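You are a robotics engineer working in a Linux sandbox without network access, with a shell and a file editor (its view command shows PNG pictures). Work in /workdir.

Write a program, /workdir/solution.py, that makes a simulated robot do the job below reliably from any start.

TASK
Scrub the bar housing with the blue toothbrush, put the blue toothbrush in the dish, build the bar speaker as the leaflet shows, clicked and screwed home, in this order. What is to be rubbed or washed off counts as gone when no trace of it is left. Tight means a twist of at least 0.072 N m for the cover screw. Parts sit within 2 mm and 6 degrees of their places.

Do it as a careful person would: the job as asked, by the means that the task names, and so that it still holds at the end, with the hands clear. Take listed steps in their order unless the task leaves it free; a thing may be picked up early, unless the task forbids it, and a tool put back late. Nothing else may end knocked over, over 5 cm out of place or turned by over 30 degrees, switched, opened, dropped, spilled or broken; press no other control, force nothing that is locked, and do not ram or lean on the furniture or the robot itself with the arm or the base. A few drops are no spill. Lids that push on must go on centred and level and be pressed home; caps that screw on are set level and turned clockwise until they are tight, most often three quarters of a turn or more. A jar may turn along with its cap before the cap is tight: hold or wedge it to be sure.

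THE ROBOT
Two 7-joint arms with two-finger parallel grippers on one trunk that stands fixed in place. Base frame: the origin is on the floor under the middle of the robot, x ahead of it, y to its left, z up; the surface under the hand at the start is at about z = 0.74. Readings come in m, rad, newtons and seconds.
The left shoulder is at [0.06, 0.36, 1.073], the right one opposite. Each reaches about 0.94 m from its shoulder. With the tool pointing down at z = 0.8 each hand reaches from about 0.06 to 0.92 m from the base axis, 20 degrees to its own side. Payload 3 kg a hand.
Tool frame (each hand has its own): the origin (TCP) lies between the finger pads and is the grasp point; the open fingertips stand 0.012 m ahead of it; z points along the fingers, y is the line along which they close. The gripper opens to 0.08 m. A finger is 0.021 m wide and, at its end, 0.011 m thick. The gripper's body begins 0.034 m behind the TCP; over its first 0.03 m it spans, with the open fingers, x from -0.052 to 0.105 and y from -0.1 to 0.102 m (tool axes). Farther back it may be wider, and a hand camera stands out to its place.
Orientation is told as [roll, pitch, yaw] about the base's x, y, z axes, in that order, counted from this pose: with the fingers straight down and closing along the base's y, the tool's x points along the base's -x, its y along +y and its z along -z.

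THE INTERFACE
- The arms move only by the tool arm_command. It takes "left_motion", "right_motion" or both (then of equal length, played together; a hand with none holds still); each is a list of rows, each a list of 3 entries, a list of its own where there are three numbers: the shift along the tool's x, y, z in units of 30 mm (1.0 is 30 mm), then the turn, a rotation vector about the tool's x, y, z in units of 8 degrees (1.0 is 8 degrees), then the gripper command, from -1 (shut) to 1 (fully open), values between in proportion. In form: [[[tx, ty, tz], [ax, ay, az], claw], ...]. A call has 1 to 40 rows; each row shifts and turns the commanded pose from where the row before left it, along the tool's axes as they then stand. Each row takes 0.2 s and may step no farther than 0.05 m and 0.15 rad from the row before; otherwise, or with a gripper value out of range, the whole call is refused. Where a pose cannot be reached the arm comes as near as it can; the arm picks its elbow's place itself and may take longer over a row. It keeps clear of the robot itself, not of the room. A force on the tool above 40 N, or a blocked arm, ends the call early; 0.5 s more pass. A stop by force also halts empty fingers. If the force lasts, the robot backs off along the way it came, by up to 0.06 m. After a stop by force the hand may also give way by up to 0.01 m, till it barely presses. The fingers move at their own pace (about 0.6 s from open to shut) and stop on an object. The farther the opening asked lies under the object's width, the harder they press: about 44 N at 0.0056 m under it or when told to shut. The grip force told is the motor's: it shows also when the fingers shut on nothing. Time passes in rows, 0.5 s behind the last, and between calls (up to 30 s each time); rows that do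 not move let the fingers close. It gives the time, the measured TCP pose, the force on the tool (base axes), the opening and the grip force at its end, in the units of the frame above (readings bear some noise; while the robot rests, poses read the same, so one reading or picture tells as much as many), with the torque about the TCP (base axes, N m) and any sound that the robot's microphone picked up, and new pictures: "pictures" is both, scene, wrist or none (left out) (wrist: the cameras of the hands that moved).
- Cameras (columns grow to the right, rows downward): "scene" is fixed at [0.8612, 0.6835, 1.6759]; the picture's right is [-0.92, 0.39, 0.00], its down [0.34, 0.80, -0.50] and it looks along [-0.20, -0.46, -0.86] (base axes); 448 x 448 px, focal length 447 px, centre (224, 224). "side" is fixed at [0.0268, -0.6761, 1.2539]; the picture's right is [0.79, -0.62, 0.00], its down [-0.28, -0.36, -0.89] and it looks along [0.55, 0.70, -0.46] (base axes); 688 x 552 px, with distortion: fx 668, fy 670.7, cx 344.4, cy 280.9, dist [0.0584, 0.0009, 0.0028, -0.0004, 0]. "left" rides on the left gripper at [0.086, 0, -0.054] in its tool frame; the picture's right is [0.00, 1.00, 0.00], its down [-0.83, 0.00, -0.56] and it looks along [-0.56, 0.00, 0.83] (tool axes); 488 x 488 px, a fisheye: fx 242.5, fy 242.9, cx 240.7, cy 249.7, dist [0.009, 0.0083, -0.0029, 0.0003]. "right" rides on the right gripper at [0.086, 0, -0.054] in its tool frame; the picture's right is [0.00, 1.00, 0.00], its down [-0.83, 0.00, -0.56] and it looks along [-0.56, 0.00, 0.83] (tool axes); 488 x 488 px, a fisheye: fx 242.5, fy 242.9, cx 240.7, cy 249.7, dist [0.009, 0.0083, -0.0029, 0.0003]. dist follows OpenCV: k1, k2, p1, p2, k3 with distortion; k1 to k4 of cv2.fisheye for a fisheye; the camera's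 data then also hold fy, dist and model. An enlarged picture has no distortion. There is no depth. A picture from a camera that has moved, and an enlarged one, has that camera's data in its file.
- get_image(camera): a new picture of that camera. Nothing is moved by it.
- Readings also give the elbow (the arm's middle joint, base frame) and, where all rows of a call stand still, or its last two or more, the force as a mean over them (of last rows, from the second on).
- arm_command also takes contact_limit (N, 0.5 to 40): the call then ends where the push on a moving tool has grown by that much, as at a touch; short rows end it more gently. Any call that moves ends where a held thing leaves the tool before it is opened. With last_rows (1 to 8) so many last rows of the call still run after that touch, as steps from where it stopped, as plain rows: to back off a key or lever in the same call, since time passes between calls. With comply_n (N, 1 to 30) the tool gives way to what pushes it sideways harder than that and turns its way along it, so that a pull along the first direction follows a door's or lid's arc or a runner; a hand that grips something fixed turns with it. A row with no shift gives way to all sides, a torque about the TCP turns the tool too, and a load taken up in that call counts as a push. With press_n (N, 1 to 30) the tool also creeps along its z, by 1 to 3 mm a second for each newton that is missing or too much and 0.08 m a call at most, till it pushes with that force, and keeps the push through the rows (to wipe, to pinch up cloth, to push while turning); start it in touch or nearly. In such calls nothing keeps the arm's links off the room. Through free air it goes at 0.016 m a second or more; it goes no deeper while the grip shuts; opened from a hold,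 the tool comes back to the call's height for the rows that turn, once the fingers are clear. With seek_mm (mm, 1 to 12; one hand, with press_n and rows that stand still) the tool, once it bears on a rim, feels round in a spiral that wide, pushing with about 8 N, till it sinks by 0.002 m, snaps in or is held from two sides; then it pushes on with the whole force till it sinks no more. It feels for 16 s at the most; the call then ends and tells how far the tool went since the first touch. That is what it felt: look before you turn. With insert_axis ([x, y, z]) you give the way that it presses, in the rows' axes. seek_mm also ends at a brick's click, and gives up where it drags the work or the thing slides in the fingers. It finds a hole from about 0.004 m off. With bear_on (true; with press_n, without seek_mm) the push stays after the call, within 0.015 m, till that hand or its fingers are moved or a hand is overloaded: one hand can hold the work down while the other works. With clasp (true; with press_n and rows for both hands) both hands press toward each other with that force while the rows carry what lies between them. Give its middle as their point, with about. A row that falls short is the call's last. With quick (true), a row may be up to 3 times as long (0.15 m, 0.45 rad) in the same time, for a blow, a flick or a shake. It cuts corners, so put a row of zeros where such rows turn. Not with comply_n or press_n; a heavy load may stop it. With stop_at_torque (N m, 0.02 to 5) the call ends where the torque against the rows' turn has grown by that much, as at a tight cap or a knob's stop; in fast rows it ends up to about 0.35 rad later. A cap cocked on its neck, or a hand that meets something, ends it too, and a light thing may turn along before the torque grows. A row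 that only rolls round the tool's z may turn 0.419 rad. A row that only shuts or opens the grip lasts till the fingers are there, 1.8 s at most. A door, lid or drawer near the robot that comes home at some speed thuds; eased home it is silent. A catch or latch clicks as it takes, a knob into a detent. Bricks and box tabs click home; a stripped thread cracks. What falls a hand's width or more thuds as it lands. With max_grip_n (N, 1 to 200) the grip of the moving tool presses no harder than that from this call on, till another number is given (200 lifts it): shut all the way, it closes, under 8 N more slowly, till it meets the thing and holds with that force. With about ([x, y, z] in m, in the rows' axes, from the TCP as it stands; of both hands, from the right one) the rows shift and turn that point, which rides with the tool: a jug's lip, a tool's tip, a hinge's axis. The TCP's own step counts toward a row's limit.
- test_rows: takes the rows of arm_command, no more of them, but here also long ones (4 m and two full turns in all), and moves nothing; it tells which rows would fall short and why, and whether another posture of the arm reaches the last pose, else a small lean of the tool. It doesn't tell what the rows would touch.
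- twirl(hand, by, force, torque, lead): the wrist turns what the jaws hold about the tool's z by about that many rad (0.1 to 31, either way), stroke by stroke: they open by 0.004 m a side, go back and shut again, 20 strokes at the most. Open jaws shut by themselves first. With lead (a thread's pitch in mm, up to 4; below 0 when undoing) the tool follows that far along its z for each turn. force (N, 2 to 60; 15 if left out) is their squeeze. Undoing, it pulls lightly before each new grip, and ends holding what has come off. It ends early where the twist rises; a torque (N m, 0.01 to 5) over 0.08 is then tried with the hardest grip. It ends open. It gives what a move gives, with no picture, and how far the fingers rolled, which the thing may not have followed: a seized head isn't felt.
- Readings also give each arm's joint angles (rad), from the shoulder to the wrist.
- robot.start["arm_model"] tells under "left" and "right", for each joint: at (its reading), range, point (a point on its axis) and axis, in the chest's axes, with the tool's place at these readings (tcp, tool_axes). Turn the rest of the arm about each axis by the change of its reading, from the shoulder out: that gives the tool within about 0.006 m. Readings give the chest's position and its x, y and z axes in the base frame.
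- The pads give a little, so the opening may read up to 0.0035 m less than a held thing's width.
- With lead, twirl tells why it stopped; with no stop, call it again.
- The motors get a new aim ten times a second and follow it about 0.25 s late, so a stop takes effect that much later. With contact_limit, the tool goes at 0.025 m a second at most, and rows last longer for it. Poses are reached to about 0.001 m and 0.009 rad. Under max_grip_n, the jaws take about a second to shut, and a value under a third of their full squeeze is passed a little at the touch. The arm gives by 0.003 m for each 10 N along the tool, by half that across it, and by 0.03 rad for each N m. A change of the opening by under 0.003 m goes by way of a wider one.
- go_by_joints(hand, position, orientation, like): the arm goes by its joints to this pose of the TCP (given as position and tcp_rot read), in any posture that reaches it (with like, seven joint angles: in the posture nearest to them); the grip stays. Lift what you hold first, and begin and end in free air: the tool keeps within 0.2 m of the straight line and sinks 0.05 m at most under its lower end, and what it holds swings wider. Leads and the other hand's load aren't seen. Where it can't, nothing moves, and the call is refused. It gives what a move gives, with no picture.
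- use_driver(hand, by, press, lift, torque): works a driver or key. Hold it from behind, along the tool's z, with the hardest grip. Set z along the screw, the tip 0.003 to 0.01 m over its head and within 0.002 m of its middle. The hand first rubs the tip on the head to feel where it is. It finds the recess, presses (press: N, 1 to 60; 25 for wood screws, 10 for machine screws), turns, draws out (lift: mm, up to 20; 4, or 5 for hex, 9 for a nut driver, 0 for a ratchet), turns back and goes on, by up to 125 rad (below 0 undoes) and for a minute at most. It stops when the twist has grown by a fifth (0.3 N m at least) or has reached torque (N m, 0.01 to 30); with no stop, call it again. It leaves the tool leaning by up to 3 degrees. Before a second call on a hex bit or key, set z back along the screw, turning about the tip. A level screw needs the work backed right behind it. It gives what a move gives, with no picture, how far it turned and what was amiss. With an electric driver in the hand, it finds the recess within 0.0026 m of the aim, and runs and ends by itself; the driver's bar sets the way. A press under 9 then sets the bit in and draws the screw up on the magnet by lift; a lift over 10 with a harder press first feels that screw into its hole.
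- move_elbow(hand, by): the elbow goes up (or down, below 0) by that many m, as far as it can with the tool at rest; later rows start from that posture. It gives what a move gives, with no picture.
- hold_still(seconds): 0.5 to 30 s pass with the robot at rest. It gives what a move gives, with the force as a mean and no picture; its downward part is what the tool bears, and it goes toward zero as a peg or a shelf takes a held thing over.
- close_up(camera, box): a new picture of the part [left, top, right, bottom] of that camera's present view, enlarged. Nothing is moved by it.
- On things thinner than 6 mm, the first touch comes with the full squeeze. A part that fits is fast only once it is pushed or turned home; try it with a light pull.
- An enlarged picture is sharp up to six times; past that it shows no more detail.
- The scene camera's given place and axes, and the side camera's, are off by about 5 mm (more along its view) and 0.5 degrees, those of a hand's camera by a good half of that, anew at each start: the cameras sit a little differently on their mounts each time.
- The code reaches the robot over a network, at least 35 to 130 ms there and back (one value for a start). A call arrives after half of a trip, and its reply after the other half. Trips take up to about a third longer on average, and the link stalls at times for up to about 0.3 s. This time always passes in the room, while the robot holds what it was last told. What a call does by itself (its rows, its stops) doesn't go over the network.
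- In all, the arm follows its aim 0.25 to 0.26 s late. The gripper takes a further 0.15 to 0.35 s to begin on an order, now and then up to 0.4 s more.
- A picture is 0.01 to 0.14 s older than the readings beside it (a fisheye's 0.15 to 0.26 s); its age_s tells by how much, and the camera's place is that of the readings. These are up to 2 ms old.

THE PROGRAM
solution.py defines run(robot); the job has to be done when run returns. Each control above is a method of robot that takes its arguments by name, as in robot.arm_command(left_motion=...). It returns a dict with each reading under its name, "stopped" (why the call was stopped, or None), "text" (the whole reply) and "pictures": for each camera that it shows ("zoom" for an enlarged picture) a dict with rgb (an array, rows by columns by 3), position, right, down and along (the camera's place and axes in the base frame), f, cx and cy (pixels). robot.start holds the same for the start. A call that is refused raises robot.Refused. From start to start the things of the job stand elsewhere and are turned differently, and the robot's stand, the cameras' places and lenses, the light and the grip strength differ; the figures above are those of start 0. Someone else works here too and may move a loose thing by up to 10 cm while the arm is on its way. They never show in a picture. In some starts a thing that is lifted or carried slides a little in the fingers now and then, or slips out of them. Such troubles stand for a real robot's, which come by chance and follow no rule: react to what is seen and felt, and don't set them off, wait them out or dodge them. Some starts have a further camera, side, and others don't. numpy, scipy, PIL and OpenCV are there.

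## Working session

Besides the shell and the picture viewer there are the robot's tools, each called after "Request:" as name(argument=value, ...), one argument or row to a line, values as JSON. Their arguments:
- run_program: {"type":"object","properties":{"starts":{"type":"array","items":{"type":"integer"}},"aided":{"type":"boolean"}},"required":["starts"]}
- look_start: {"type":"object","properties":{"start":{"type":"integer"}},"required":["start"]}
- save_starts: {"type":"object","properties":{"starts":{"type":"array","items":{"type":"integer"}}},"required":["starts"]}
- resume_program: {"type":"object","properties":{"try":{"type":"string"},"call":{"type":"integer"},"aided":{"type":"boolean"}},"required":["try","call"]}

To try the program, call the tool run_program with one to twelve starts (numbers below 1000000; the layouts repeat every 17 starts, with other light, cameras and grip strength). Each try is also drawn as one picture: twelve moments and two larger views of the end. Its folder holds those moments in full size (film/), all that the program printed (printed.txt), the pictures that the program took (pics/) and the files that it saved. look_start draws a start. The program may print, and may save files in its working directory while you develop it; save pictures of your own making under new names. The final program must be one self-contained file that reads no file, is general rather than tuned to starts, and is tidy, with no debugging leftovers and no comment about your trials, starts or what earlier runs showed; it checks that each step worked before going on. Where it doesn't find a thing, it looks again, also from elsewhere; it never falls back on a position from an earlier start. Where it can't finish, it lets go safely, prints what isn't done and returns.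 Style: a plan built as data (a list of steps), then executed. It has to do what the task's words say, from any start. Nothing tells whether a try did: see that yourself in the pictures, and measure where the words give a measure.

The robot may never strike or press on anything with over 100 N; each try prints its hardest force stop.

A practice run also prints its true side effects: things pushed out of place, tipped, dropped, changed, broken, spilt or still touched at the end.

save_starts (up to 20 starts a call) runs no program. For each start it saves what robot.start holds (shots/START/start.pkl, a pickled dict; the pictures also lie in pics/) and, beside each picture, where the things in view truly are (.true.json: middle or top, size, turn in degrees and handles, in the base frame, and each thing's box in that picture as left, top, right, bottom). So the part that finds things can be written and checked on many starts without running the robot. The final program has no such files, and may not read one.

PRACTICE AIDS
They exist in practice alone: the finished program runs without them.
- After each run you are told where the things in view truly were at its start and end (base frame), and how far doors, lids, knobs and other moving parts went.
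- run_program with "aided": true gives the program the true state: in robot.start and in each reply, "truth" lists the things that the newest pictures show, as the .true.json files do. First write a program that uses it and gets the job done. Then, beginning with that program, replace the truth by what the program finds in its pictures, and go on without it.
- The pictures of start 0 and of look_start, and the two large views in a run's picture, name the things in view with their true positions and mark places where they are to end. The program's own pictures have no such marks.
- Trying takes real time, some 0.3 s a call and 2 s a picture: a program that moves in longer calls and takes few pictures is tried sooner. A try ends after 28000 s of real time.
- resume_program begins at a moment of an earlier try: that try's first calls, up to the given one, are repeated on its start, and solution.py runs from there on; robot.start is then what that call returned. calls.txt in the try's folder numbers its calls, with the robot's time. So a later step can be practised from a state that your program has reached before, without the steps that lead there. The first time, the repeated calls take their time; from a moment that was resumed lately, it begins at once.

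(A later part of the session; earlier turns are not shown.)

```bash
cd /workdir; cat src/1_geometry.py src/3_relief.py src/5_arms.py
```

```text
"""Scrub the bar housing, put the toothbrush in the dish, and build the bar speaker.

Every thing has a model made of convex solids. The models serve to find the things in the pictures of the hand
cameras, to measure their poses by their edges, and to keep the hands clear of them. The job is the list PLAN.
Lengths are in mm, angles in degrees and forces in N; poses are 4 x 4 matrices in the base frame.
"""
import re
from contextlib import suppress
from dataclasses import dataclass, field, replace
from functools import cache, cached_property
from itertools import combinations, product

import cv2
import numpy as np
from numpy.linalg import inv, norm
from scipy.spatial import ConvexHull
from scipy.spatial.transform import Rotation

TABLE = 740.0
UP = np.array([0.0, 0.0, 1.0])
CREASE = 40  # a sharper bend between two faces shows as a line


# ---------------------------------------------------------------------------------------------------------------------
# Geometry

def frame(position=(0, 0, 0), axes=np.eye(3)):
    result = np.eye(4)
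    result[:3, :3], result[:3, 3] = axes, position
    return result


def pose(x=0, y=0, z=0, roll=0, pitch=0, yaw=0):
    return frame((x, y, z), Rotation.from_euler("xyz", [roll, pitch, yaw], degrees=True).as_matrix())


def carried(by, points):
    """Points of the frame `by`, told in its parent frame; `by` may be a stack of frames."""
    by = np.asarray(by)
    moved = np.asarray(points) @ np.swapaxes(by[..., :3, :3], -1, -2)
    return moved + (by[:3, 3] if by.ndim == 2 else by[..., None, :3, 3])


def nudged(start, change):
    """A pose shifted by change[:3] and turned about its own origin by the rotation vector change[3:]."""
    change = np.array(change, float)
    result = np.tile(start, change.shape[:-1] + (1, 1))
    result[..., :3, :3] = Rotation.from_rotvec(change[..., 3:], degrees=True).as_matrix() @ start[:3, :3]
    result[..., :3, 3] += change[..., :3]
    return result


def change_between(start, end):
    turn = Rotation.from_matrix(end[:3, :3] @ start[:3, :3].T).as_rotvec(degrees=True)
    return np.r_[end[:3, 3] - start[:3, 3], turn]


def raised(start, height):
    return frame(UP * height) @ start


def unit(vectors):
    return vectors / np.maximum(norm(vectors, axis=-1, keepdims=True), 1e-9)


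def angle_between(a, b):
    return np.degrees(np.arccos(np.clip((unit(a) * unit(b)).sum(-1), -1, 1)))


def lots(count, columns=1):
    """Evenly spread numbers between 0 and 1."""
    return np.arange(count)[:, None] * np.sqrt([2, 3, 5, 7, 11, 13][:columns]) % 1


class Solid:
    """A convex body of one colour: the hull of some points. An unlined one shows no creases."""

    def __init__(self, points, colour=None, lined=True):
        hull = ConvexHull(np.array(points, float))
        self.colour, self.lined = colour, lined
        self.corners = hull.points[hull.vertices]
        self.triangles, self.normals = hull.points[hull.simplices], hull.equations[:, :3]
        self.planes, face = np.unique(hull.equations.round(5) + 0.0, axis=0, return_inverse=True)
        self.edges = np.array([[*np.delete(self.triangles[i], k, axis=0), self.normals[i], self.normals[j]]
                               for i, neighbours in enumerate(hull.neighbors) for k, j in enumerate(neighbours)
                               if j > i and face[i] != face[j]])
        self.edges = self.edges[lined | (angle_between(self.edges[:, 2], self.edges[:, 3]) < CREASE)]


def circle(radius, z, at=(0, 0), span=(0, 360)):
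    steps = max(2, round((span[1] - span[0]) / (10 if radius > 12 else 20)))
    angles = np.radians(np.linspace(*span, steps + 1))
    radius = radius * (1 + (angles[1] - angles[0]) ** 2 / 10)
    return np.c_[at[0] + radius * np.cos(angles), at[1] + radius * np.sin(angles), np.full(steps + 1, z)]


def oblong(half, z, at=(0, 0), corner=0):
    """The closed outline of a level rectangle, with rounded corners if `corner` gives their radius."""
    signs = [(1, 1), (-1, 1), (-1, -1), (1, -1)]
    centres = [np.add(at, np.multiply(sign, np.subtract(half, corner))) for sign in signs]
    points = np.vstack([circle(corner, z, centre, (90 * k, 90 * k + 90)) if corner else [[*centre, z]]
                        for k, centre in enumerate(centres)])
    return np.vstack([points, points[:1]])


def drum(radius, heights, colour, at=(0, 0), top_radius=None, lined=True):
    return Solid(np.vstack([circle(radius, heights[0], at), circle(top_radius or radius, heights[1], at)]),
                 colour, lined)


def block(half, heights, colour, at=(0, 0), corner=0, lined=True):
    return Solid(np.vstack([oblong(half, z, at, corner) for z in heights]), colour, lined)


def pillow(half, heights, rounding, colour):
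    """A block with all its edges rounded."""
    return Solid(np.vstack([oblong(np.subtract(half, rounding * (1 - np.cos(angle))), z, corner=rounding * np.cos(angle))
                            for angle in np.radians([0, 28, 56, 84]) for sag in [rounding * (1 - np.sin(angle))]
                            for z in (heights[0] + sag, heights[1] - sag)]), colour)


def line(points, facing=UP):
    """A line drawn on a surface."""
    return np.array([[a, b, facing, facing] for a, b in zip(points[:-1], points[1:])], float)


class Shape:
    """Solids and lines in one frame, with sample points along their edges and on their skin."""

    def __init__(self, *pieces):
        self.solids = [piece for piece in pieces if isinstance(piece, Solid)]
        self.lines = [piece for piece in pieces if not isinstance(piece, Solid)]
        self.corners = np.vstack([solid.corners for solid in self.solids])
        self.middle = (self.corners.min(0) + self.corners.max(0)) / 2
        self.radius = norm(self.corners - self.middle, axis=1).max()
        self.planes = np.vstack([solid.planes for solid in self.solids])
        self.firsts = np.cumsum([0] + [len(solid.planes) for solid in self.solids[:-1]])

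    @cached_property
    def edges(self):
        """Per sample: point, direction, the normals of both sides, length, whether it is a crease, and a lot."""
        edges = np.vstack([solid.edges for solid in self.solids] + self.lines)
        lengths = norm(edges[:, 1] - edges[:, 0], axis=1)
        counts = np.ceil(lengths / 1.2).astype(int)
        share = np.concatenate([(np.arange(count) + 0.5) / count for count in counts if count])
        start, end, left, right = np.repeat(edges, counts, axis=0).transpose(1, 0, 2)
        bend = angle_between(left, right)
        return (start + (end - start) * share[:, None], unit(end - start), left, right,
                np.repeat(lengths / np.maximum(counts, 1), counts), (bend > CREASE) | (bend < 0.01),
                lots(len(share))[:, 0])

    @cached_property
    def skin(self):
        """Per sample: point, normal and the number of its solid."""
        triangles = np.vstack([solid.triangles for solid in self.solids])
        areas = np.cumsum(norm(np.cross(triangles[:, 1] - triangles[:, 0], triangles[:, 2] - triangles[:, 0]), axis=1))
        lot = lots(900, 3)
        chosen = np.searchsorted(areas, lot[:, 0] * areas[-1])
        weights = np.diff(np.sort(lot[:, 1:], axis=1), prepend=0, append=1)
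        points = (triangles[chosen] * weights[..., None]).sum(1)
        normals = np.vstack([solid.normals for solid in self.solids])[chosen]
        owner = np.repeat(np.arange(len(self.solids)), [len(solid.triangles) for solid in self.solids])[chosen]
        bare = self.gap(points + 0.05 * normals) > 0
        return points[bare], normals[bare], owner[bare]

    def gap(self, points):
        return np.maximum.reduceat(points @ self.planes[:, :3].T + self.planes[:, 3], self.firsts, axis=-1).min(-1)

    def hides(self, points, eye):
        """Which of the points the shape hides from the eye."""
        rays = eye - points
        along = np.clip(((self.middle - points) * rays).sum(1) / (rays * rays).sum(1), 0, 1)
        result = norm(points + rays * along[:, None] - self.middle, axis=1) < self.radius
        if result.any():
            here = (points[result] @ self.planes[:, :3].T + self.planes[:, 3] + 0.15).astype(np.float32)
            rise = (self.planes[:, :3] @ eye + self.planes[:, 3] + 0.15).astype(np.float32) - here
            crossing = -here / np.where(rise == 0, 1e-9, rise)
            enters = np.maximum.reduceat(np.where(rise < 0, crossing, 0), self.firsts, axis=1)
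            leaves = np.minimum.reduceat(np.where(rise < 0, 1, crossing), self.firsts, axis=1)
            result[result] = (np.maximum(enters, 0) < np.minimum(leaves, 1)).any(1)
        return result
# ---------------------------------------------------------------------------------------------------------------------
# The bench seen from above

class Grid:
    """Square cells over a level rectangle: rows run along x, columns along y."""

    def __init__(self, low, high, cell):
        self.low, self.cell = np.array(low[:2], float), cell
        self.size = tuple(np.ceil((np.array(high[:2]) - self.low) / cell).astype(int) + 1)

    def places(self, z=0.0):
        x, y = (np.indices(self.size) * self.cell) + self.low[:, None, None]
        return np.stack([x, y, np.broadcast_to(z, self.size)], -1)

    def index(self, points):
        cells = np.clip(np.rint((points[..., :2] - self.low) / self.cell), 0, np.subtract(self.size, 1)).astype(int)
        return cells[..., 0], cells[..., 1]

    def disc(self, radius):
        steps = np.arange(-int(radius / self.cell), int(radius / self.cell) + 1) * self.cell
        return (np.hypot(*np.meshgrid(steps, steps)) <= radius + 0.2 * self.cell).astype(np.uint8)


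class Relief:
    """The heights and colours of the bodies' upper sides. What stays above it can come and go vertically."""

    def __init__(self, bodies, grid, ground=TABLE):
        self.grid, self.widened = grid, {}
        self.heights, self.colours = np.full(grid.size, ground, np.float32), np.full(grid.size, "", "U8")
        places = grid.places()
        for body in bodies:
            for solid in body.shape.solids:
                rows, columns = grid.index(carried(body.pose, solid.corners))
                window = np.s_[rows.min():rows.max() + 1, columns.min():columns.max() + 1]
                planes = solid.planes @ inv(body.pose)
                steep = np.where(np.abs(planes[:, 2]) < 1e-4, 1e-4, planes[:, 2])
                levels = -(places[window][..., :2] @ planes[:, :2].T + planes[:, 3]) / steep
                top = levels[..., steep > 0].min(-1)
                higher = (top >= levels[..., steep < 0].max(-1)) & (top > self.heights[window])
                self.heights[window][higher], self.colours[window][higher] = top[higher], solid.colour or ""

    def under(self, points, margin=0.0):
        """The greatest height within the margin of each point."""
        if margin not in self.widened:
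            self.widened[margin] = cv2.dilate(self.heights, self.grid.disc(margin))
        return self.widened[margin][self.grid.index(points)]

    def headroom(self, points, margin=0.0):
        return (points[..., 2] - self.under(points, margin)).min(-1)


def around(point, half, cell):
    return Grid(np.subtract(point[:2], half), np.add(point[:2], half), cell)
# ---------------------------------------------------------------------------------------------------------------------
# The arms

DOWN = pose(pitch=180)
UPPER_ARM, FOREARM, REACH = 327, 392.5, 712
FLANGE, WRIST = 207, 88  # from the TCP back along the tool, and from there across to the wrist


class Setback(Exception):
    """Something went otherwise than planned; the step may be tried again."""


def box_skin(low, high, spacing):
    axes = [np.linspace(a, b, int(np.ceil((b - a) / spacing)) + 1) for a, b in zip(low, high)]
    points = np.stack(np.meshgrid(*axes), -1).reshape(-1, 3)
    return points[((points == low) | (points == high)).any(1)]


FINGER_SKIN = np.vstack([box_skin((-9, 0, -4), (9, 11.5, 12), 2.3), box_skin((-10.5, 0, -34), (10.5, 25, -4), 3.5)])
HAND_SKIN = np.vstack([box_skin((-22, -103, -112), (22, 103, -34), 12), box_skin((-51, -16, -80), (-27, 16, -42), 12),
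                       box_skin((75, -18, -84), (111, 18, -47), 12), box_skin((22, -10, -100), (80, 10, -65), 20),
                       box_skin((10, -75, -160), (75, -10, -115), 22),
                       *(circle(44, z) for z in range(-210, -100, 25))])
HAND_CORNERS = np.vstack([box_skin((-22, -103, -112), (22, 103, -34), 300), box_skin((75, -18, -84), (111, 18, -47), 300)])
FOREARM_BALL = np.vstack([circle(58, 0), circle(50, -29), circle(29, -50)[::2], [(0, 0, -58)]])


def fingers(opening):
    finger = FINGER_SKIN + (0, opening / 2, 0)
    return np.vstack([finger, finger * (1, -1, 1)])


class Arm:
    """One arm with its camera. `load` is the body that it holds, and `hold` that body's pose in the tool's frame."""

    def __init__(self, robot, name):
        start = robot.start
        chest = frame(1000 * np.array(start["chest position"]), np.transpose(start["chest axes"]))
        self.robot, self.name, self.reading = robot, name, start
        self.shoulder = carried(chest, 1000 * np.array(start["arm_model"][name]["point"][0]))
        self.side = np.sign(self.shoulder[1])
        self.lens = {key: start["pictures"][name][key] for key in ("f", "cx", "cy")}
        self.eye = Eye(MOUNT, mat_tint(start["pictures"][name]["rgb"]))
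        self.claw, self.load, self.hold = 1.0, None, None
        self.width = None  # of the load, between the pads
        self.origin = None  # the tool's pose where the load was taken
        self.clicked = False  # whether the load was heard to snap in, and not to pop out again
        self.aim = self.tool  # the pose that the arm is told to hold; it follows in steps of 1 mm and half a degree

    def read(self, what):
        return np.array(self.reading[f"{self.name}_{what}"])

    @property
    def tool(self):
        return frame(1000 * self.read("position"), Rotation.from_euler("xyz", self.read("tcp_rot")).as_matrix()) @ DOWN

    @property
    def opening(self):
        return 1000 * float(self.read("opening"))

    @property
    def yaw(self):
        return np.degrees(np.arctan2(-self.tool[0, 1], self.tool[1, 1]))

    def posture(self, tools):
        """For each tool pose, with the elbow up: the wrist, the elbow, and the last joint's turn from its middle."""
        along = tools[..., :3, 2]
        flange, elbow = tools[..., :3, 3] - FLANGE * along, self.shoulder
        for _ in range(3):
            outward = unit(np.cross(along, np.cross(flange - elbow, along)))
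            wrist = flange - WRIST * outward
            span, ahead = norm(wrist - self.shoulder, axis=-1, keepdims=True), unit(wrist - self.shoulder)
            foot = np.clip((span ** 2 + UPPER_ARM ** 2 - FOREARM ** 2) / (2 * span), -UPPER_ARM, UPPER_ARM)
            elbow = self.shoulder + foot * ahead + np.sqrt(UPPER_ARM ** 2 - foot ** 2) * unit(UP - ahead * ahead[..., 2:])
        twist = np.degrees(np.arctan2(*(-(outward * tools[..., :3, axis]).sum(-1) for axis in (1, 0))))
        return wrist, elbow, (twist + 45 * self.side + 180) % 360 - 180

    def strain(self, tools):
        """What each tool pose costs in reach and in the last joint's turn; infinite where the arm cannot take it."""
        wrist, _, twist = self.posture(tools)
        spare = REACH - norm(wrist - self.shoulder, axis=-1)
        cost = np.maximum(25 - spare, 0) / 8 + np.maximum(np.abs(twist) - 130, 0) / 10
        return np.where((spare > 0) & (np.abs(twist) < 154), cost, np.inf)

    def bulk(self, tools):
        """Points on the hand's body, the camera, the wrist and the forearm, for each tool pose."""
        wrist, elbow, _ = self.posture(tools)
        centres = wrist[..., None, :] + (elbow - wrist)[..., None, :] * np.linspace(0, 0.6, 7)[:, None]
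        forearm = (centres[..., None, :] + FOREARM_BALL).reshape(tools.shape[:-2] + (-1, 3))
        return np.concatenate([carried(tools, HAND_SKIN), forearm], axis=-2)

    def tips(self, tools):
        """Points on the fingers and on what they hold, for each tool pose."""
        held = [carried(self.hold, np.vstack([self.load.shape.skin[0], self.load.shape.corners]))] if self.load else []
        return carried(tools, np.vstack([fingers(self.opening), *held]))

    def room(self, relief, tools, margin):
        """How far the arm and its load could go down from each tool pose, with that margin to the sides."""
        return np.minimum(relief.headroom(self.tips(tools), margin), relief.headroom(self.bulk(tools), margin))

    def way_to(self, goal):
        """Closely spaced poses from here to the goal; the hand turns the way round that its last joint allows."""
        ends = np.array([self.aim, goal])
        swings = np.array([Rotation.align_vectors([end[:3, 2]], [-UP])[0].as_rotvec(degrees=True) for end in ends])
        level = Rotation.from_rotvec(-swings, degrees=True).as_matrix() @ ends[:, :3, :3]
        yaws, twists = np.degrees(np.arctan2(-level[:, 0, 1], level[:, 1, 1])), self.posture(ends)[2]
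        yaws[1] -= 360 * np.round((np.diff(yaws) - np.diff(twists))[0] / 360)
        stops = np.c_[ends[:, :3, 3], swings, yaws]
        count = int(np.abs(np.diff(stops, axis=0) / (33, 33, 33, 6, 6, 6, 8)).max()) + 2
        return np.array([nudged(pose(yaw=stop[6]) @ DOWN, stop[:6]) for stop in np.linspace(*stops, count)])

    def call(self, control, **arguments):
        try:
            self.reading = getattr(self.robot, control)(**arguments)
        except self.robot.Refused as refusal:
            raise Setback(f"the robot refused: {refusal}") from refusal
        for sound in re.findall("snap|pop", " ".join(re.findall("^heard: .*", self.reading["text"], re.MULTILINE))):
            self.clicked = sound == "snap"
        if self.load:
            kind, self.load.pose = self.load.kind, self.tool @ self.hold
            if self.opening < self.width / 3 or "left the" in (self.reading["stopped"] or ""):
                self.open(self.width + 2)
                raise Setback(f"the {kind.name} slipped out of the fingers")

    def command(self, rows, **options):
        """Play rows of shifts and turns in the tool's axes; returns whether a touch ended them."""
        rows = [[list(np.divide(row[:3], 30)), list(np.divide(row[3:], 8)), self.claw] for row in rows]
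        for first in range(0, len(rows), 40):
            self.call("arm_command", **{f"{self.name}_motion": rows[first:first + 40]}, **options)
            stopped = self.reading["stopped"] or ""
            if "as much as was asked" in stopped or (stopped and "seek_mm" in options):
                return True
            if stopped or "out of reach" in self.reading["text"]:
                raise Setback(f"the {self.name} arm did not get through: {stopped or 'out of reach'}")
        return False

    def follow(self, poses, step=45, rest=0, **options):
        """Go through the poses in straight lines, then wait for `rest` rows; returns whether a touch came first."""
        rows, poses = [], [self.aim, *poses]
        for here, there in zip(poses, poses[1:]):
            change = change_between(here, there)
            count = int(max(norm(change[:3]) / step, norm(change[3:]) / 8.3)) + 1
            rows += [(change.reshape(2, 3) @ axes).ravel() / count
                     for axes in nudged(here, np.outer(np.arange(count) / count, change))[:, :3, :3]]
        try:
            touched = self.command(rows + [np.zeros(6)] * rest, **options)
        finally:
            self.aim = self.tool
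        miss = change_between(poses[-1], self.tool)
        if not touched and "press_n" not in options and norm(miss[3:]) < 0.8:
            trust = 0.5 if norm(poses[-1][:3, 3] - poses[0][:3, 3]) < 30 and norm(miss[:3]) < 2.5 else 0.85
            self.aim = frame(trust * miss[:3]) @ poses[-1]
        return touched

    @property
    def sagging(self):
        """Whether the upper arm has rolled so far that the elbow leaves its place on top."""
        return abs(self.read("joint angles")[2]) > 0.45

    def straighten(self):
        """Bring the elbow back on top; the tool needs some free air around it."""
        like = self.read("joint angles")
        like[:3] = (like[0] + like[2] + np.pi) % (2 * np.pi) - np.pi, like[1] * np.cos(like[2]), 0
        with suppress(self.robot.Refused):
            self.reading = self.robot.go_by_joints(hand=self.name, position=list(self.read("position")),
                                                   orientation=list(self.read("tcp_rot")), like=list(like))
        self.aim = self.tool

    def rise(self, height):
        self.follow([raised(self.aim, height)])

    def feel_down(self, goal, step=2, limit=3):
        """Go slowly to the goal; returns whether a touch came first."""
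        return self.follow([goal], step, contact_limit=limit)

    def line_up(self, goal, point):
        """Go over the goal at the present height; returns the goal, shifted so that this point of the tool's frame
        gets to its place although the hand is turned a little otherwise than it is told."""
        self.follow([raised(goal, self.aim[2, 3] - goal[2, 3])], rest=1)
        return frame((goal - self.tool)[:3, :3] @ point) @ goal

    def press(self, force, poses=(), step=7, rest=8, **options):
        """Push straight down with the force, while going through the poses."""
        self.follow(poses, step, rest, press_n=force, insert_axis=list(-self.tool[2, :3]), **options)

    def ease(self):
        """Take back a push that lasts."""
        self.call("hold_still", seconds=0.5)
        force = self.read("force")
        if norm(force) > 2.5:
            self.follow([frame(force * (0.15, 0.15, 0.35)) @ self.aim])
            self.aim = self.tool

    def open(self, width):
        self.claw, self.load = min(width / 40 - 1, 1), None
        self.command([np.zeros(6)])

    def shut(self, force):
        self.claw = -1
        self.command([np.zeros(6)], max_grip_n=force)
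        self.call("hold_still", seconds=0.5)

    def picture(self, point, size):
        """An enlarged picture, about `size` across, around the point."""
        self.call("hold_still", seconds=1.0)
        local = carried(inv(self.tool @ self.eye.mount), point)
        pixel = self.lens["f"] * np.arctan2(norm(local[:2]), local[2]) * unit(local[:2])
        half = int(np.clip(self.lens["f"] * np.arctan(size / 2 / norm(local)), 40, 150))
        u, v = np.clip(pixel + (self.lens["cx"], self.lens["cy"]), half + 1, 486 - half).astype(int).tolist()
        picture = self.robot.close_up(camera=self.name, box=[u - half, v - half, u + half, v + half])["pictures"]["zoom"]
        axes = np.transpose([picture[axis] for axis in ("right", "down", "along")]) @ MOUNT[:3, :3].T
        return View(picture, self.eye, frame(self.tool[:3, 3], Rotation.from_matrix(axes).as_matrix()), self.opening)
```

```bash
cd /workdir; cat src/4_vision.py
```

```text
# ---------------------------------------------------------------------------------------------------------------------
# Seeing

def sample(image, pixels):
    """The image's values at these pixels."""
    rows = pixels.reshape(-1, pixels.shape[-2], 2).astype(np.float32)
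    values = cv2.remap(image, rows, None, cv2.INTER_LINEAR, borderMode=cv2.BORDER_REPLICATE)
    return values.reshape(pixels.shape[:-1] + image.shape[2:])


def blurred(image, sigma):
    return cv2.GaussianBlur(image, (0, 0), sigma)


def tints(rgb):
    """Red and blue against green, and brightness, as logarithms."""
    red, green, blue = np.moveaxis(np.log(rgb + 8), -1, 0)
    return np.stack([red - green, blue - green, (red + green + blue) / 3], -1)


def likeness(tint, colour):
    """How well tints, told against the mat's, suit a colour: from 0 to 1."""
    low, high = np.array(COLOURS[colour], np.float32).T
    beyond = np.maximum(np.maximum(low - tint, tint - high), 0) / np.float32([0.035, 0.035, 0.15])
    return np.exp(-(beyond ** 2).sum(-1))


def mat_tint(rgb):
    """The tint of the bluish mat that fills much of this picture."""
    tint = tints(blurred(rgb.astype(np.float32), 1.5))[::3, ::3].reshape(-1, 3)
    tint = tint[tint[:, 2] > np.quantile(tint[:, 2], 0.3)]
    bluish = tint[:, 1] - tint[:, 0]
    middle = np.median(tint[bluish > np.quantile(bluish, 0.75)], 0)
    for _ in range(5):
        middle = np.median(tint[norm(tint[:, :2] - middle[:2], axis=1) < 0.05], 0)
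    return middle


@dataclass
class Eye:
    """A hand's camera: where it sits on the tool, and the tint that the table's mat has in its pictures."""
    mount: np.ndarray
    mat: np.ndarray = None


class View:
    """An enlarged picture, with the pose and the opening of the hand that took it."""

    def __init__(self, picture, eye, tool, opening):
        self.eye, self.tool, self.hand = eye, tool, hand_bodies(tool, opening)
        self.rgb = picture["rgb"].astype(np.float32)
        self.focal, self.centre = picture["f"], np.array([picture["cx"], picture["cy"]]) - 0.5
        self.size = np.array(self.rgb.shape[1::-1])
        self.maps = {}

    @property
    def camera(self):
        return self.tool @ self.eye.mount

    def project(self, points):
        """The pixels of the points, and the picture's scale there in pixels per mm."""
        local = carried(inv(self.camera), points)
        scale = self.focal / np.maximum(local[..., 2], 1)
        return local[..., :2] * scale[..., None] + self.centre, scale

    def shows(self, points, others=()):
        """Which points are in the picture, not hidden by the hand or by the other bodies."""
        pixels = self.project(points)[0]
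        seen = ((pixels > 3) & (pixels < self.size - 4)).all(1)
        for body in [*self.hand, *others]:
            if seen.any():
                seen[seen] = ~body.hides(points[seen], self.camera[:3, 3])
        return seen

    @cached_property
    def tint(self):
        return tints(blurred(self.rgb, 1.0)) - self.eye.mat

    @cached_property
    def slopes(self):
        """Per pixel: the squared colour gradient, in units of a faint edge, as a vector of twice its angle."""
        smooth = blurred(self.rgb, 1.1)
        across, down = np.gradient(smooth, axis=1), np.gradient(smooth, axis=0)
        slopes = np.stack([(across ** 2 - down ** 2).sum(2), 2 * (across * down).sum(2)], -1)
        slopes /= blurred(smooth.mean(2), 2)[..., None] + 30
        return slopes / (12 * np.quantile(norm(slopes, axis=2), 0.35) + 0.03)

    def edge_map(self, sigma):
        sigma = round(max(sigma, 1))
        if sigma not in self.maps:
            size = norm(self.slopes, axis=2, keepdims=True)
            self.maps[sigma] = blurred(self.slopes / (size + 2 * np.sqrt(size) + 1e-6), sigma) * max(sigma / 2, 1)
        return self.maps[sigma]

    def colour_map(self, colour):
        if colour not in self.maps:
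            self.maps[colour] = likeness(self.tint, colour)
        return self.maps[colour]

    def outline(self, body, others, spacing=5):
        """The body's edge samples that this view shows: points, directions, and lengths in pixels."""
        points, directions, left, right, lengths, crease, lot = body.shape.edges
        to_eye = carried(inv(body.pose), self.camera[:3, 3]) - points
        front, back = (to_eye * left).sum(1) > 0, (to_eye * right).sum(1) > 0
        placed = carried(body.pose, points)
        pixels, scale = self.project(placed)
        lengths = lengths * scale * norm(np.cross(unit(to_eye), directions), axis=1)
        kept = np.flatnonzero(((front != back) | (front & crease)) & (lot < lengths / spacing))
        kept = kept[self.shows(placed[kept], [body, *others])]
        return points[kept], directions[kept], np.maximum(lengths[kept], spacing)

    def crossings(self, points, directions):
        """Pixels and scale of edge samples, and the direction across the edge in the picture."""
        pixels, scale = self.project(points)
        along = unit(self.project(points + 0.1 * directions)[0] - pixels)
        return pixels, scale, along[:, ::-1] * (1, -1)

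    def nearest_edges(self, pixels, across, window):
        """The offset of the likeliest edge across each sample, in pixels, and its strength from 0 to 1."""
        steps = np.arange(-np.ceil(2.5 * window) - 1, np.ceil(2.5 * window) + 2)
        slopes = sample(self.slopes, pixels[:, None] + across[:, None] * steps[:, None])
        profile = np.sqrt(np.maximum((slopes * doubled(across)[:, None]).sum(-1), 0))
        before, here, after = profile[:, :-2], profile[:, 1:-1], profile[:, 2:]
        strength = here ** 2 / (here ** 2 + here + 1) * ((here >= before) & (here >= after))
        offsets = steps[1:-1] + (after - before) / np.maximum(4 * here - 2 * before - 2 * after, 1e-6)
        best = np.arange(len(pixels)), (strength * np.exp(-(steps[1:-1] / window) ** 2 / 2)).argmax(1)
        return np.where(strength[best] > 0, offsets[best], 0), strength[best]

    def colour_match(self, body, poses, others):
        """Per pose, the summed likeness of the skin samples that this view shows; and how many those are."""
        points, normals, owner = body.shape.skin
        placed = carried(body.pose, points)
        facing = (unit(self.camera[:3, 3] - placed) * (normals @ body.pose[:3, :3].T)).sum(1)
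        kept = np.flatnonzero(facing > np.maximum(2 * lots(len(points), 4)[:, 3], 0.2))
        kept = kept[self.shows(placed[kept], [body, *others])]
        colours = np.array([solid.colour or "" for solid in body.shape.solids])[owner[kept]]
        total = np.zeros(len(poses))
        for colour in set(colours) - {""}:
            pixels = self.project(carried(poses, points[kept[colours == colour]]))[0]
            total += sample(self.colour_map(colour), pixels).sum(1)
        return total, (colours != "").sum()


def doubled(directions):
    x, y = directions.T
    return np.c_[x * x - y * y, 2 * x * y]


@dataclass
class Guess:
    """Where a body may be: near its pose, shifted along and turned about the axes of `pivot` by about `spread`."""
    body: Body
    spread: tuple
    pivot: np.ndarray = None
    odds: float = 1.0  # below 1 for an unusual way to lie
    floor: float = 0.0  # no corner can be lower

    def __post_init__(self):
        self.spread = np.array(self.spread, float)
        if self.pivot is None:
            self.pivot = frame(self.body.middle)

    def poses(self, changes):
        return self.pivot @ nudged(np.eye(4), changes) @ inv(self.pivot) @ self.body.pose


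@dataclass(eq=False)
class Fit:
    """A measured body; `edges` and `colour` tell from 0 to 1 how well the pictures bear it out."""
    body: Body
    edges: float = 0.0
    colour: float = 0.0
    seen: float = 0.0
    odds: float = 1.0

    @property
    def quality(self):
        return self.edges * (0.3 + 0.7 * self.colour) * self.odds

    @property
    def good(self):
        return self.seen > 60 and self.quality > self.body.kind.least


def scan(guess, views, others, centre=np.zeros(6), share=2.0, count=500):
    """Try many changes within that share of the guess's spread; returns the best score and change, and their step."""
    travel = share * guess.spread * np.r_[1, 1, 1, [np.radians(guess.body.shape.radius)] * 3]
    step = 0.6 * max(np.prod(1 + 1.5 * travel) / count, 1) ** (1 / max((travel > 1).sum(), 1))
    changes = centre + ((lots(count, 6) + 0.5) % 1 * 2 - 1) * share * guess.spread
    poses = guess.poses(changes)
    body = replace(guess.body, pose=poses[0])
    edges, colours, lengths, skin = np.zeros(count), np.zeros(count), 1e-6, 1e-6
    for view in views:
        scale = min(view.project(body.middle)[1], 15)
        points, directions, weights = view.outline(body, others, np.clip(body.shape.radius * scale / 10, 4, 20))
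        if len(points):
            across = view.crossings(carried(body.pose, points), directions @ body.pose[:3, :3].T)[2]
            found = sample(view.edge_map(step * scale), view.project(carried(poses, points))[0])
            edges, lengths = edges + (found * doubled(across)).sum(-1) @ weights, lengths + weights.sum()
            total, samples = view.colour_match(body, poses, others)
            colours, skin = colours + total, skin + samples
    scores = edges / lengths + 0.5 * colours / skin
    return scores.max(), changes[scores.argmax()], step


def refine(guess, views, others, change=np.zeros(6), window=1.0, eye=None):
    """Draw the body's edges onto the pictures' edges. With `eye`, that camera's mount is corrected as well."""
    spreads = np.r_[guess.spread, MOUNT_SPREAD if eye else np.zeros(6)] + 1e-4
    state, mount = np.r_[change, np.zeros(6)], eye and eye.mount
    for step, share in enumerate([1, 1, 0.7, 0.5, 0.35, 0.25, 0.25]):
        body = replace(guess.body, pose=guess.poses(state[:6]))
        if step in (0, 3):
            outlines = [(view, *view.outline(body, others)) for view in views]
        rows = [edge_equations(view, body, guess.pivot, *outline, window * share)
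                for view, *outline in outlines if len(outline[0])]
        if not rows:
            return Fit(body)
        jacobian, misses, strengths, lengths, blurs = map(np.concatenate, zip(*rows))
        delta = np.zeros(12)
        for _ in range(4):
            left = misses - jacobian @ delta
            weights = strengths * lengths / 40 / blurs ** 2 / (1 + (left / np.maximum(blurs, window * share / 2)) ** 2)
            delta = np.linalg.solve((jacobian.T * weights) @ jacobian + np.diag(spreads ** -2),
                                    (jacobian.T * weights) @ misses - state / spreads ** 2)
        state = state + delta
        if eye:
            eye.mount = mount @ nudged(np.eye(4), state[6:])
    body = replace(guess.body, pose=guess.poses(state[:6]))
    support = strengths * np.exp(-((misses - jacobian @ delta) / blurs) ** 2 / 8)
    totals, samples = zip(*[view.colour_match(body, body.pose[None], others) for view in views])
    return Fit(body, support @ lengths / lengths.sum(), (sum(totals)[0] + 2) / (sum(samples) + 3), lengths.sum())


def edge_equations(view, body, pivot, points, directions, lengths, window):
    """How far each edge sample misses its edge, in mm, and how changes of the body and the camera alter that."""
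    points = carried(body.pose, points)
    pixels, scale, across = view.crossings(points, directions @ body.pose[:3, :3].T)
    offsets, strengths = view.nearest_edges(pixels, across, max(window * np.median(scale), 1.2))
    camera = view.camera
    pull = np.c_[across, -((pixels - view.centre) * across).sum(1) / view.focal] @ camera[:3, :3].T
    columns = []
    for about, sign in ((pivot, 1), (camera, -1)):
        local = sign * pull @ about[:3, :3]
        columns += [local, np.radians(np.cross(carried(inv(about), points), local))]
    return np.hstack(columns), offsets / scale, strengths, lengths, np.hypot(0.5 / scale, 0.15)


def measure(guesses, views, others, tries=3):
    """The best fit among the likeliest of some guesses, each narrowed down from coarse to fine."""
    fits = [Fit(guesses[0].body)]
    scans = [(scan(guess, views, others), guess) for guess in guesses]
    scans.sort(key=lambda entry: -entry[0][0] * entry[1].odds)
    for (_, change, step), guess in scans[:tries]:
        for share in (1, 0.5, 0.25, 0.12):
            if step > 1.2:
                _, change, step = scan(guess, views, others, change, share)
        fit = refine(guess, views, others, change, 1.5 * step)
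        sunk = max(guess.floor - fit.body.corners[:, 2].min(), 0)
        fits.append(replace(fit, odds=guess.odds / (1 + (sunk / 2) ** 2)))
    return max(fits, key=lambda fit: fit.quality)


def fit_mount(body, views, others):
    """Measure a body on the table, and with it where the camera of the views sits; returns the fit and the mount."""
    eye, equations, results = views[0].eye, [], []
    eye.mount = MOUNT
    for view in views:
        point = carried(view.camera, (0, 0, 180))
        seen = measure([Guess(body, (3.5, 3.5, 4, 0, 0, 0.7), frame(point))], [view], others).body
        equations.append(np.c_[-view.camera[:3, :3], np.eye(3)[:, :2], np.radians(np.cross(UP, point - body.middle)),
                               carried(seen.pose @ inv(body.pose), point) - point])
    for system in map(np.vstack, combinations(equations, len(views) - 1)):
        *shift, x, y, yaw = np.linalg.lstsq(system[:, :-1], system[:, -1], rcond=None)[0]
        eye.mount, fit = MOUNT @ frame(shift), Fit(replace(body, pose=nudged(body.pose, (x, y, 0, 0, 0, yaw))))
        for window in (2, 1):
            fit = refine(Guess(fit.body, (3, 3, 0, 0, 0, 1)), views, others, window=window, eye=eye)
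        results.append((fit, eye.mount))
    return max(results, key=lambda result: result[0].edges)


def mosaic(views, colours, grid, height, others, floor=TABLE):
    """How well each cell at this height suits each colour in the views that see it best; and which cells are seen.
    A cell counts as unseen where the hand or one of the other bodies is on its line of sight to the floor."""
    coarse = Grid(grid.low, grid.low + np.subtract(grid.size, 1) * grid.cell, max(grid.cell, 5)).places(height)
    sums, total = {colour: np.zeros(grid.size, np.float32) for colour in colours}, np.zeros(grid.size, np.float32)
    stretch = np.diag([grid.cell / max(grid.cell, 5)] * 2 + [1])
    for view in views:
        eye = view.camera[:3, 3]
        points = eye + (coarse - eye) * (eye[2] - floor - 1) / (eye[2] - height)
        clear = cv2.erode(view.shows(points.reshape(-1, 3)).reshape(coarse.shape[:2]).astype(np.uint8), None) > 0
        clear[clear] = view.shows(points[clear], others)
        if not clear.any():
            continue
        weights = clear * unit(eye - points)[..., 2] ** 6 * view.project(points)[1] ** 2
        lens = np.array([[view.focal, 0, view.centre[0]], [0, view.focal, view.centre[1]], [0, 0, 1]])
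        plane = np.array([[0, grid.cell, grid.low[0]], [grid.cell, 0, grid.low[1]], [0, 0, height], [0, 0, 1]])
        weights = warped(weights.astype(np.float32), stretch, grid)
        weights *= warped(np.ones(view.rgb.shape[:2], np.float32), lens @ inv(view.camera)[:3] @ plane, grid) > 0.99
        total += weights
        for colour in colours:
            sums[colour] += weights * warped(view.colour_map(colour), lens @ inv(view.camera)[:3] @ plane, grid)
    return {colour: sums[colour] / (total + 1e-6) for colour in colours}, total > 1e-4


def warped(image, to_image, grid):
    return cv2.warpPerspective(image, to_image, grid.size[::-1], flags=cv2.INTER_LINEAR | cv2.WARP_INVERSE_MAP)


def resting(kind, rest):
    """The pose in which the kind lies so on z = 0, with its middle over the origin."""
    turned = Body(kind, rest)
    return frame(-np.r_[turned.middle[:2], turned.corners[:, 2].min()]) @ rest


def spins(kind, rest):
    """Whether the kind, lying so, is the same at any yaw."""
    return kind.turns == 24 and abs(rest[2, 2]) > 0.99


def sightings(kind, views, area, others, floor, count):
    """The places at which the colours suit the kind as seen from above, best first, as (score, x, y, yaw, rest)."""
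    size = kind.shape.radius
    grid = Grid(area[0] - size - 8, area[1] + size + 8, max(1.0, size / 30))
    within = ((grid.places()[..., :2] > area[0]) & (grid.places()[..., :2] < area[1])).all(-1)
    relief = Relief(others, grid)
    taken = (relief.under(grid.places(), 2.5) > floor + 1.2) | (relief.heights < floor - 3)
    tall = [body for body in others if body.corners[:, 2].max() > floor + 10]
    found = []
    for rest in kind.rests:
        span = (-kind.swing, kind.swing) if kind.swing else (0, 180 if kind.turns == 2 else 360)
        yaws = [0] if spins(kind, rest) else np.arange(*span, np.clip(700 / size, 3, 30))
        patch = around((0, 0), grid.cell * np.ceil((size + 6) / grid.cell + 2), grid.cell)
        tops = [Relief([Body(kind, pose(yaw=yaw) @ resting(kind, rest))], patch, 0) for yaw in yaws]
        for top in tops:
            top.colours[top.heights > 80] = ""
        colours, counts = np.unique(tops[0].colours[tops[0].colours != ""], return_counts=True)
        key = colours[counts.argmax()]
        height = floor + 0.8 * tops[0].heights[tops[0].colours == key].mean()
        maps, seen = mosaic(views, colours, grid, height, tall, floor)
        blobs = cv2.connectedComponents(((maps[key] > 0.5) | ~seen).astype(np.uint8))[1]
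        too_big = (np.bincount(blobs.ravel())[blobs] > 5 * counts.sum()) & (blobs > 0) & (size < 60)
        maps, scores = {colour: maps[colour] * ~taken * np.float32(1 - 0.5 * too_big) for colour in colours}, []
        for top in tops:
            inside = (top.heights > 0).astype(np.uint8)
            ring = cv2.dilate(inside, patch.disc(4 + 2 * grid.cell)) - cv2.dilate(inside, patch.disc(grid.cell))
            kernels = {colour: (top.colours == colour) / counts.sum() for colour in colours}
            kernels[key] = kernels[key] - 0.8 * ring / ring.sum()
            scores.append(sum(cv2.filter2D(maps[colour], -1, kernels[colour].astype(np.float32)) for colour in colours))
        best, which = np.max(scores, 0) * within, np.argmax(scores, 0)
        for _ in range(count):
            cell = np.unravel_index(best.argmax(), best.shape)
            if best[cell] < 0.1:
                break
            found.append((best[cell], *(grid.low + np.array(cell) * grid.cell), yaws[which[cell]], rest))
            cv2.circle(best, cell[::-1], int(0.7 * size / grid.cell), 0, -1)
    found.sort(key=lambda entry: -entry[0])
    return [entry for k, entry in enumerate(found)
            if all(norm(np.subtract(entry[1:3], better[1:3])) > 0.3 * size for better in found[:k])]


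def ways_to_lie(body, floor, loose, turn):
    """Guesses for a body whose place from above is about known: flat on the floor, or raised and leaning."""
    kind, guesses = body.kind, []
    rest = min(kind.rests, key=lambda rest: angle_between(rest[2, :3], body.pose[2, :3]))
    odds = 1.0 if rest is kind.rests[0] else 0.9
    turn = 0 if spins(kind, rest) else turn
    for level, play, tilt, chance in [(0, 0.1, 0.1, 1), (9, 3, 0.7, 0.93), (2, 2, 9, 0.88)][:3 if kind.grips else 1]:
        start = levelled(body.pose, rest[2, :3]) if tilt < 5 else body.pose
        start = frame(np.r_[body.middle[:2] - Body(kind, start).middle[:2],
                            floor + level - Body(kind, start).corners[:, 2].min()]) @ start
        guesses.append(Guess(Body(kind, start), (loose, loose, play, tilt, tilt, turn), None, odds * chance,
                             floor + (level > 5) * 5))
    return guesses


def other_rests(body, floor):
    """Guesses for all the ways in which a small body may lie at its place, if it has several."""
    kind = body.kind
    return [Guess(Body(kind, pose(*body.middle[:2], floor, yaw=yaw) @ resting(kind, rest)),
                  (1.5, 1.5, 0.1, 0.1, 0.1, 0) if spins(kind, rest) else (1.5, 1.5, 0.3, 1.5, 1.5, 9),
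                  odds=1.0 if rest is kind.rests[0] else 0.9)
            for rest in kind.rests if len(kind.rests) > 1 for yaw in ([0] if spins(kind, rest) else range(0, 360, 30))]


def levelled(start, axis):
    """The pose turned by the least that brings this axis of its own upright."""
    turn = Rotation.align_vectors([UP], [start[:3, :3] @ axis])[0]
    return frame(start[:3, 3], turn.as_matrix() @ start[:3, :3])


def best_views(views, body, others, count=3):
    """The views that show most of the body, and most clearly."""
    points = carried(body.pose, body.shape.skin[0][::10])
    worth = [view.shows(points, [other for other in others if other.middle[2] > body.middle[2] + 10]).mean() ** 2
             * view.project(body.middle)[1] for view in views]
    return [views[k] for k in np.argsort(worth)[::-1][:count] if worth[k] > 0.02 * max(worth)]


def search(kind, views, area, others, count=1, floors=(TABLE,)):
    """The fits of the kind in the views, best first; the search ends once `count` of them are beyond doubt."""
    fits, size = [], kind.shape.radius
    places = [(*place, floor) for floor in floors for place in sightings(kind, views, area, others, floor, count + 5)]
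    for score, x, y, yaw, rest, floor in sorted(places, key=lambda place: -place[0]):
        sure = [fit for fit in fits if fit.quality > kind.least + 0.15]
        if len(sure) >= count and all(norm(fit.body.middle[:2] - (x, y)) > size for fit in sure):
            continue
        flips = [0] if kind.turns == 2 or kind.swing or kind.lookalikes or spins(kind, rest) else [0, 180]
        starts = [Body(kind, pose(x, y, floor, yaw=yaw + flip) @ resting(kind, rest)) for flip in flips]
        loose = 1 + size / 40 + np.ptp(starts[0].corners[:, 2]) / 12
        guesses = [guess for start in starts for guess in ways_to_lie(start, floor, loose, np.clip(400 / size, 3, 12))]
        chosen = best_views(views, starts[0], others, 3 if size < 80 else 6)
        fit = measure(guesses + other_rests(starts[0], floor), chosen, others, tries=5)
        if kind.lookalikes:
            turned = [Guess(Body(kind, fit.body.pose @ pose(yaw=yaw)), (0.2, 0.2, 0.1, 0.1, 0.1, 6), odds=fit.odds)
                      for yaw in kind.lookalikes]
            fit = measure(turned, chosen, others, len(turned))
        fit.body.views, fit.odds = tuple(chosen), fit.odds * min(1, 0.5 + 0.7 * score)
        rivals = [other for other in fits if norm(other.body.middle - fit.body.middle) < max(size, 12)]
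        if fit.seen > 60 and all(fit.quality > other.quality for other in rivals):
            fits = [other for other in fits if other not in rivals] + [fit]
    return sorted(fits, key=lambda fit: -fit.quality)


def mat_area(views, area):
    """The corners of the level rectangle that the mat covers within the area."""
    grid = Grid(*area, 3)
    mat = cv2.morphologyEx((mosaic(views, ["mat"], grid, TABLE, [])[0]["mat"] > 0.8).astype(np.uint8),
                           cv2.MORPH_OPEN, grid.disc(9))
    cells = [np.flatnonzero(mat.sum(axis) > 0.2 * mat.sum(axis).max())[[0, -1]] for axis in (1, 0)]
    return grid.low + np.transpose(cells) * grid.cell + [[2], [-2]]
```

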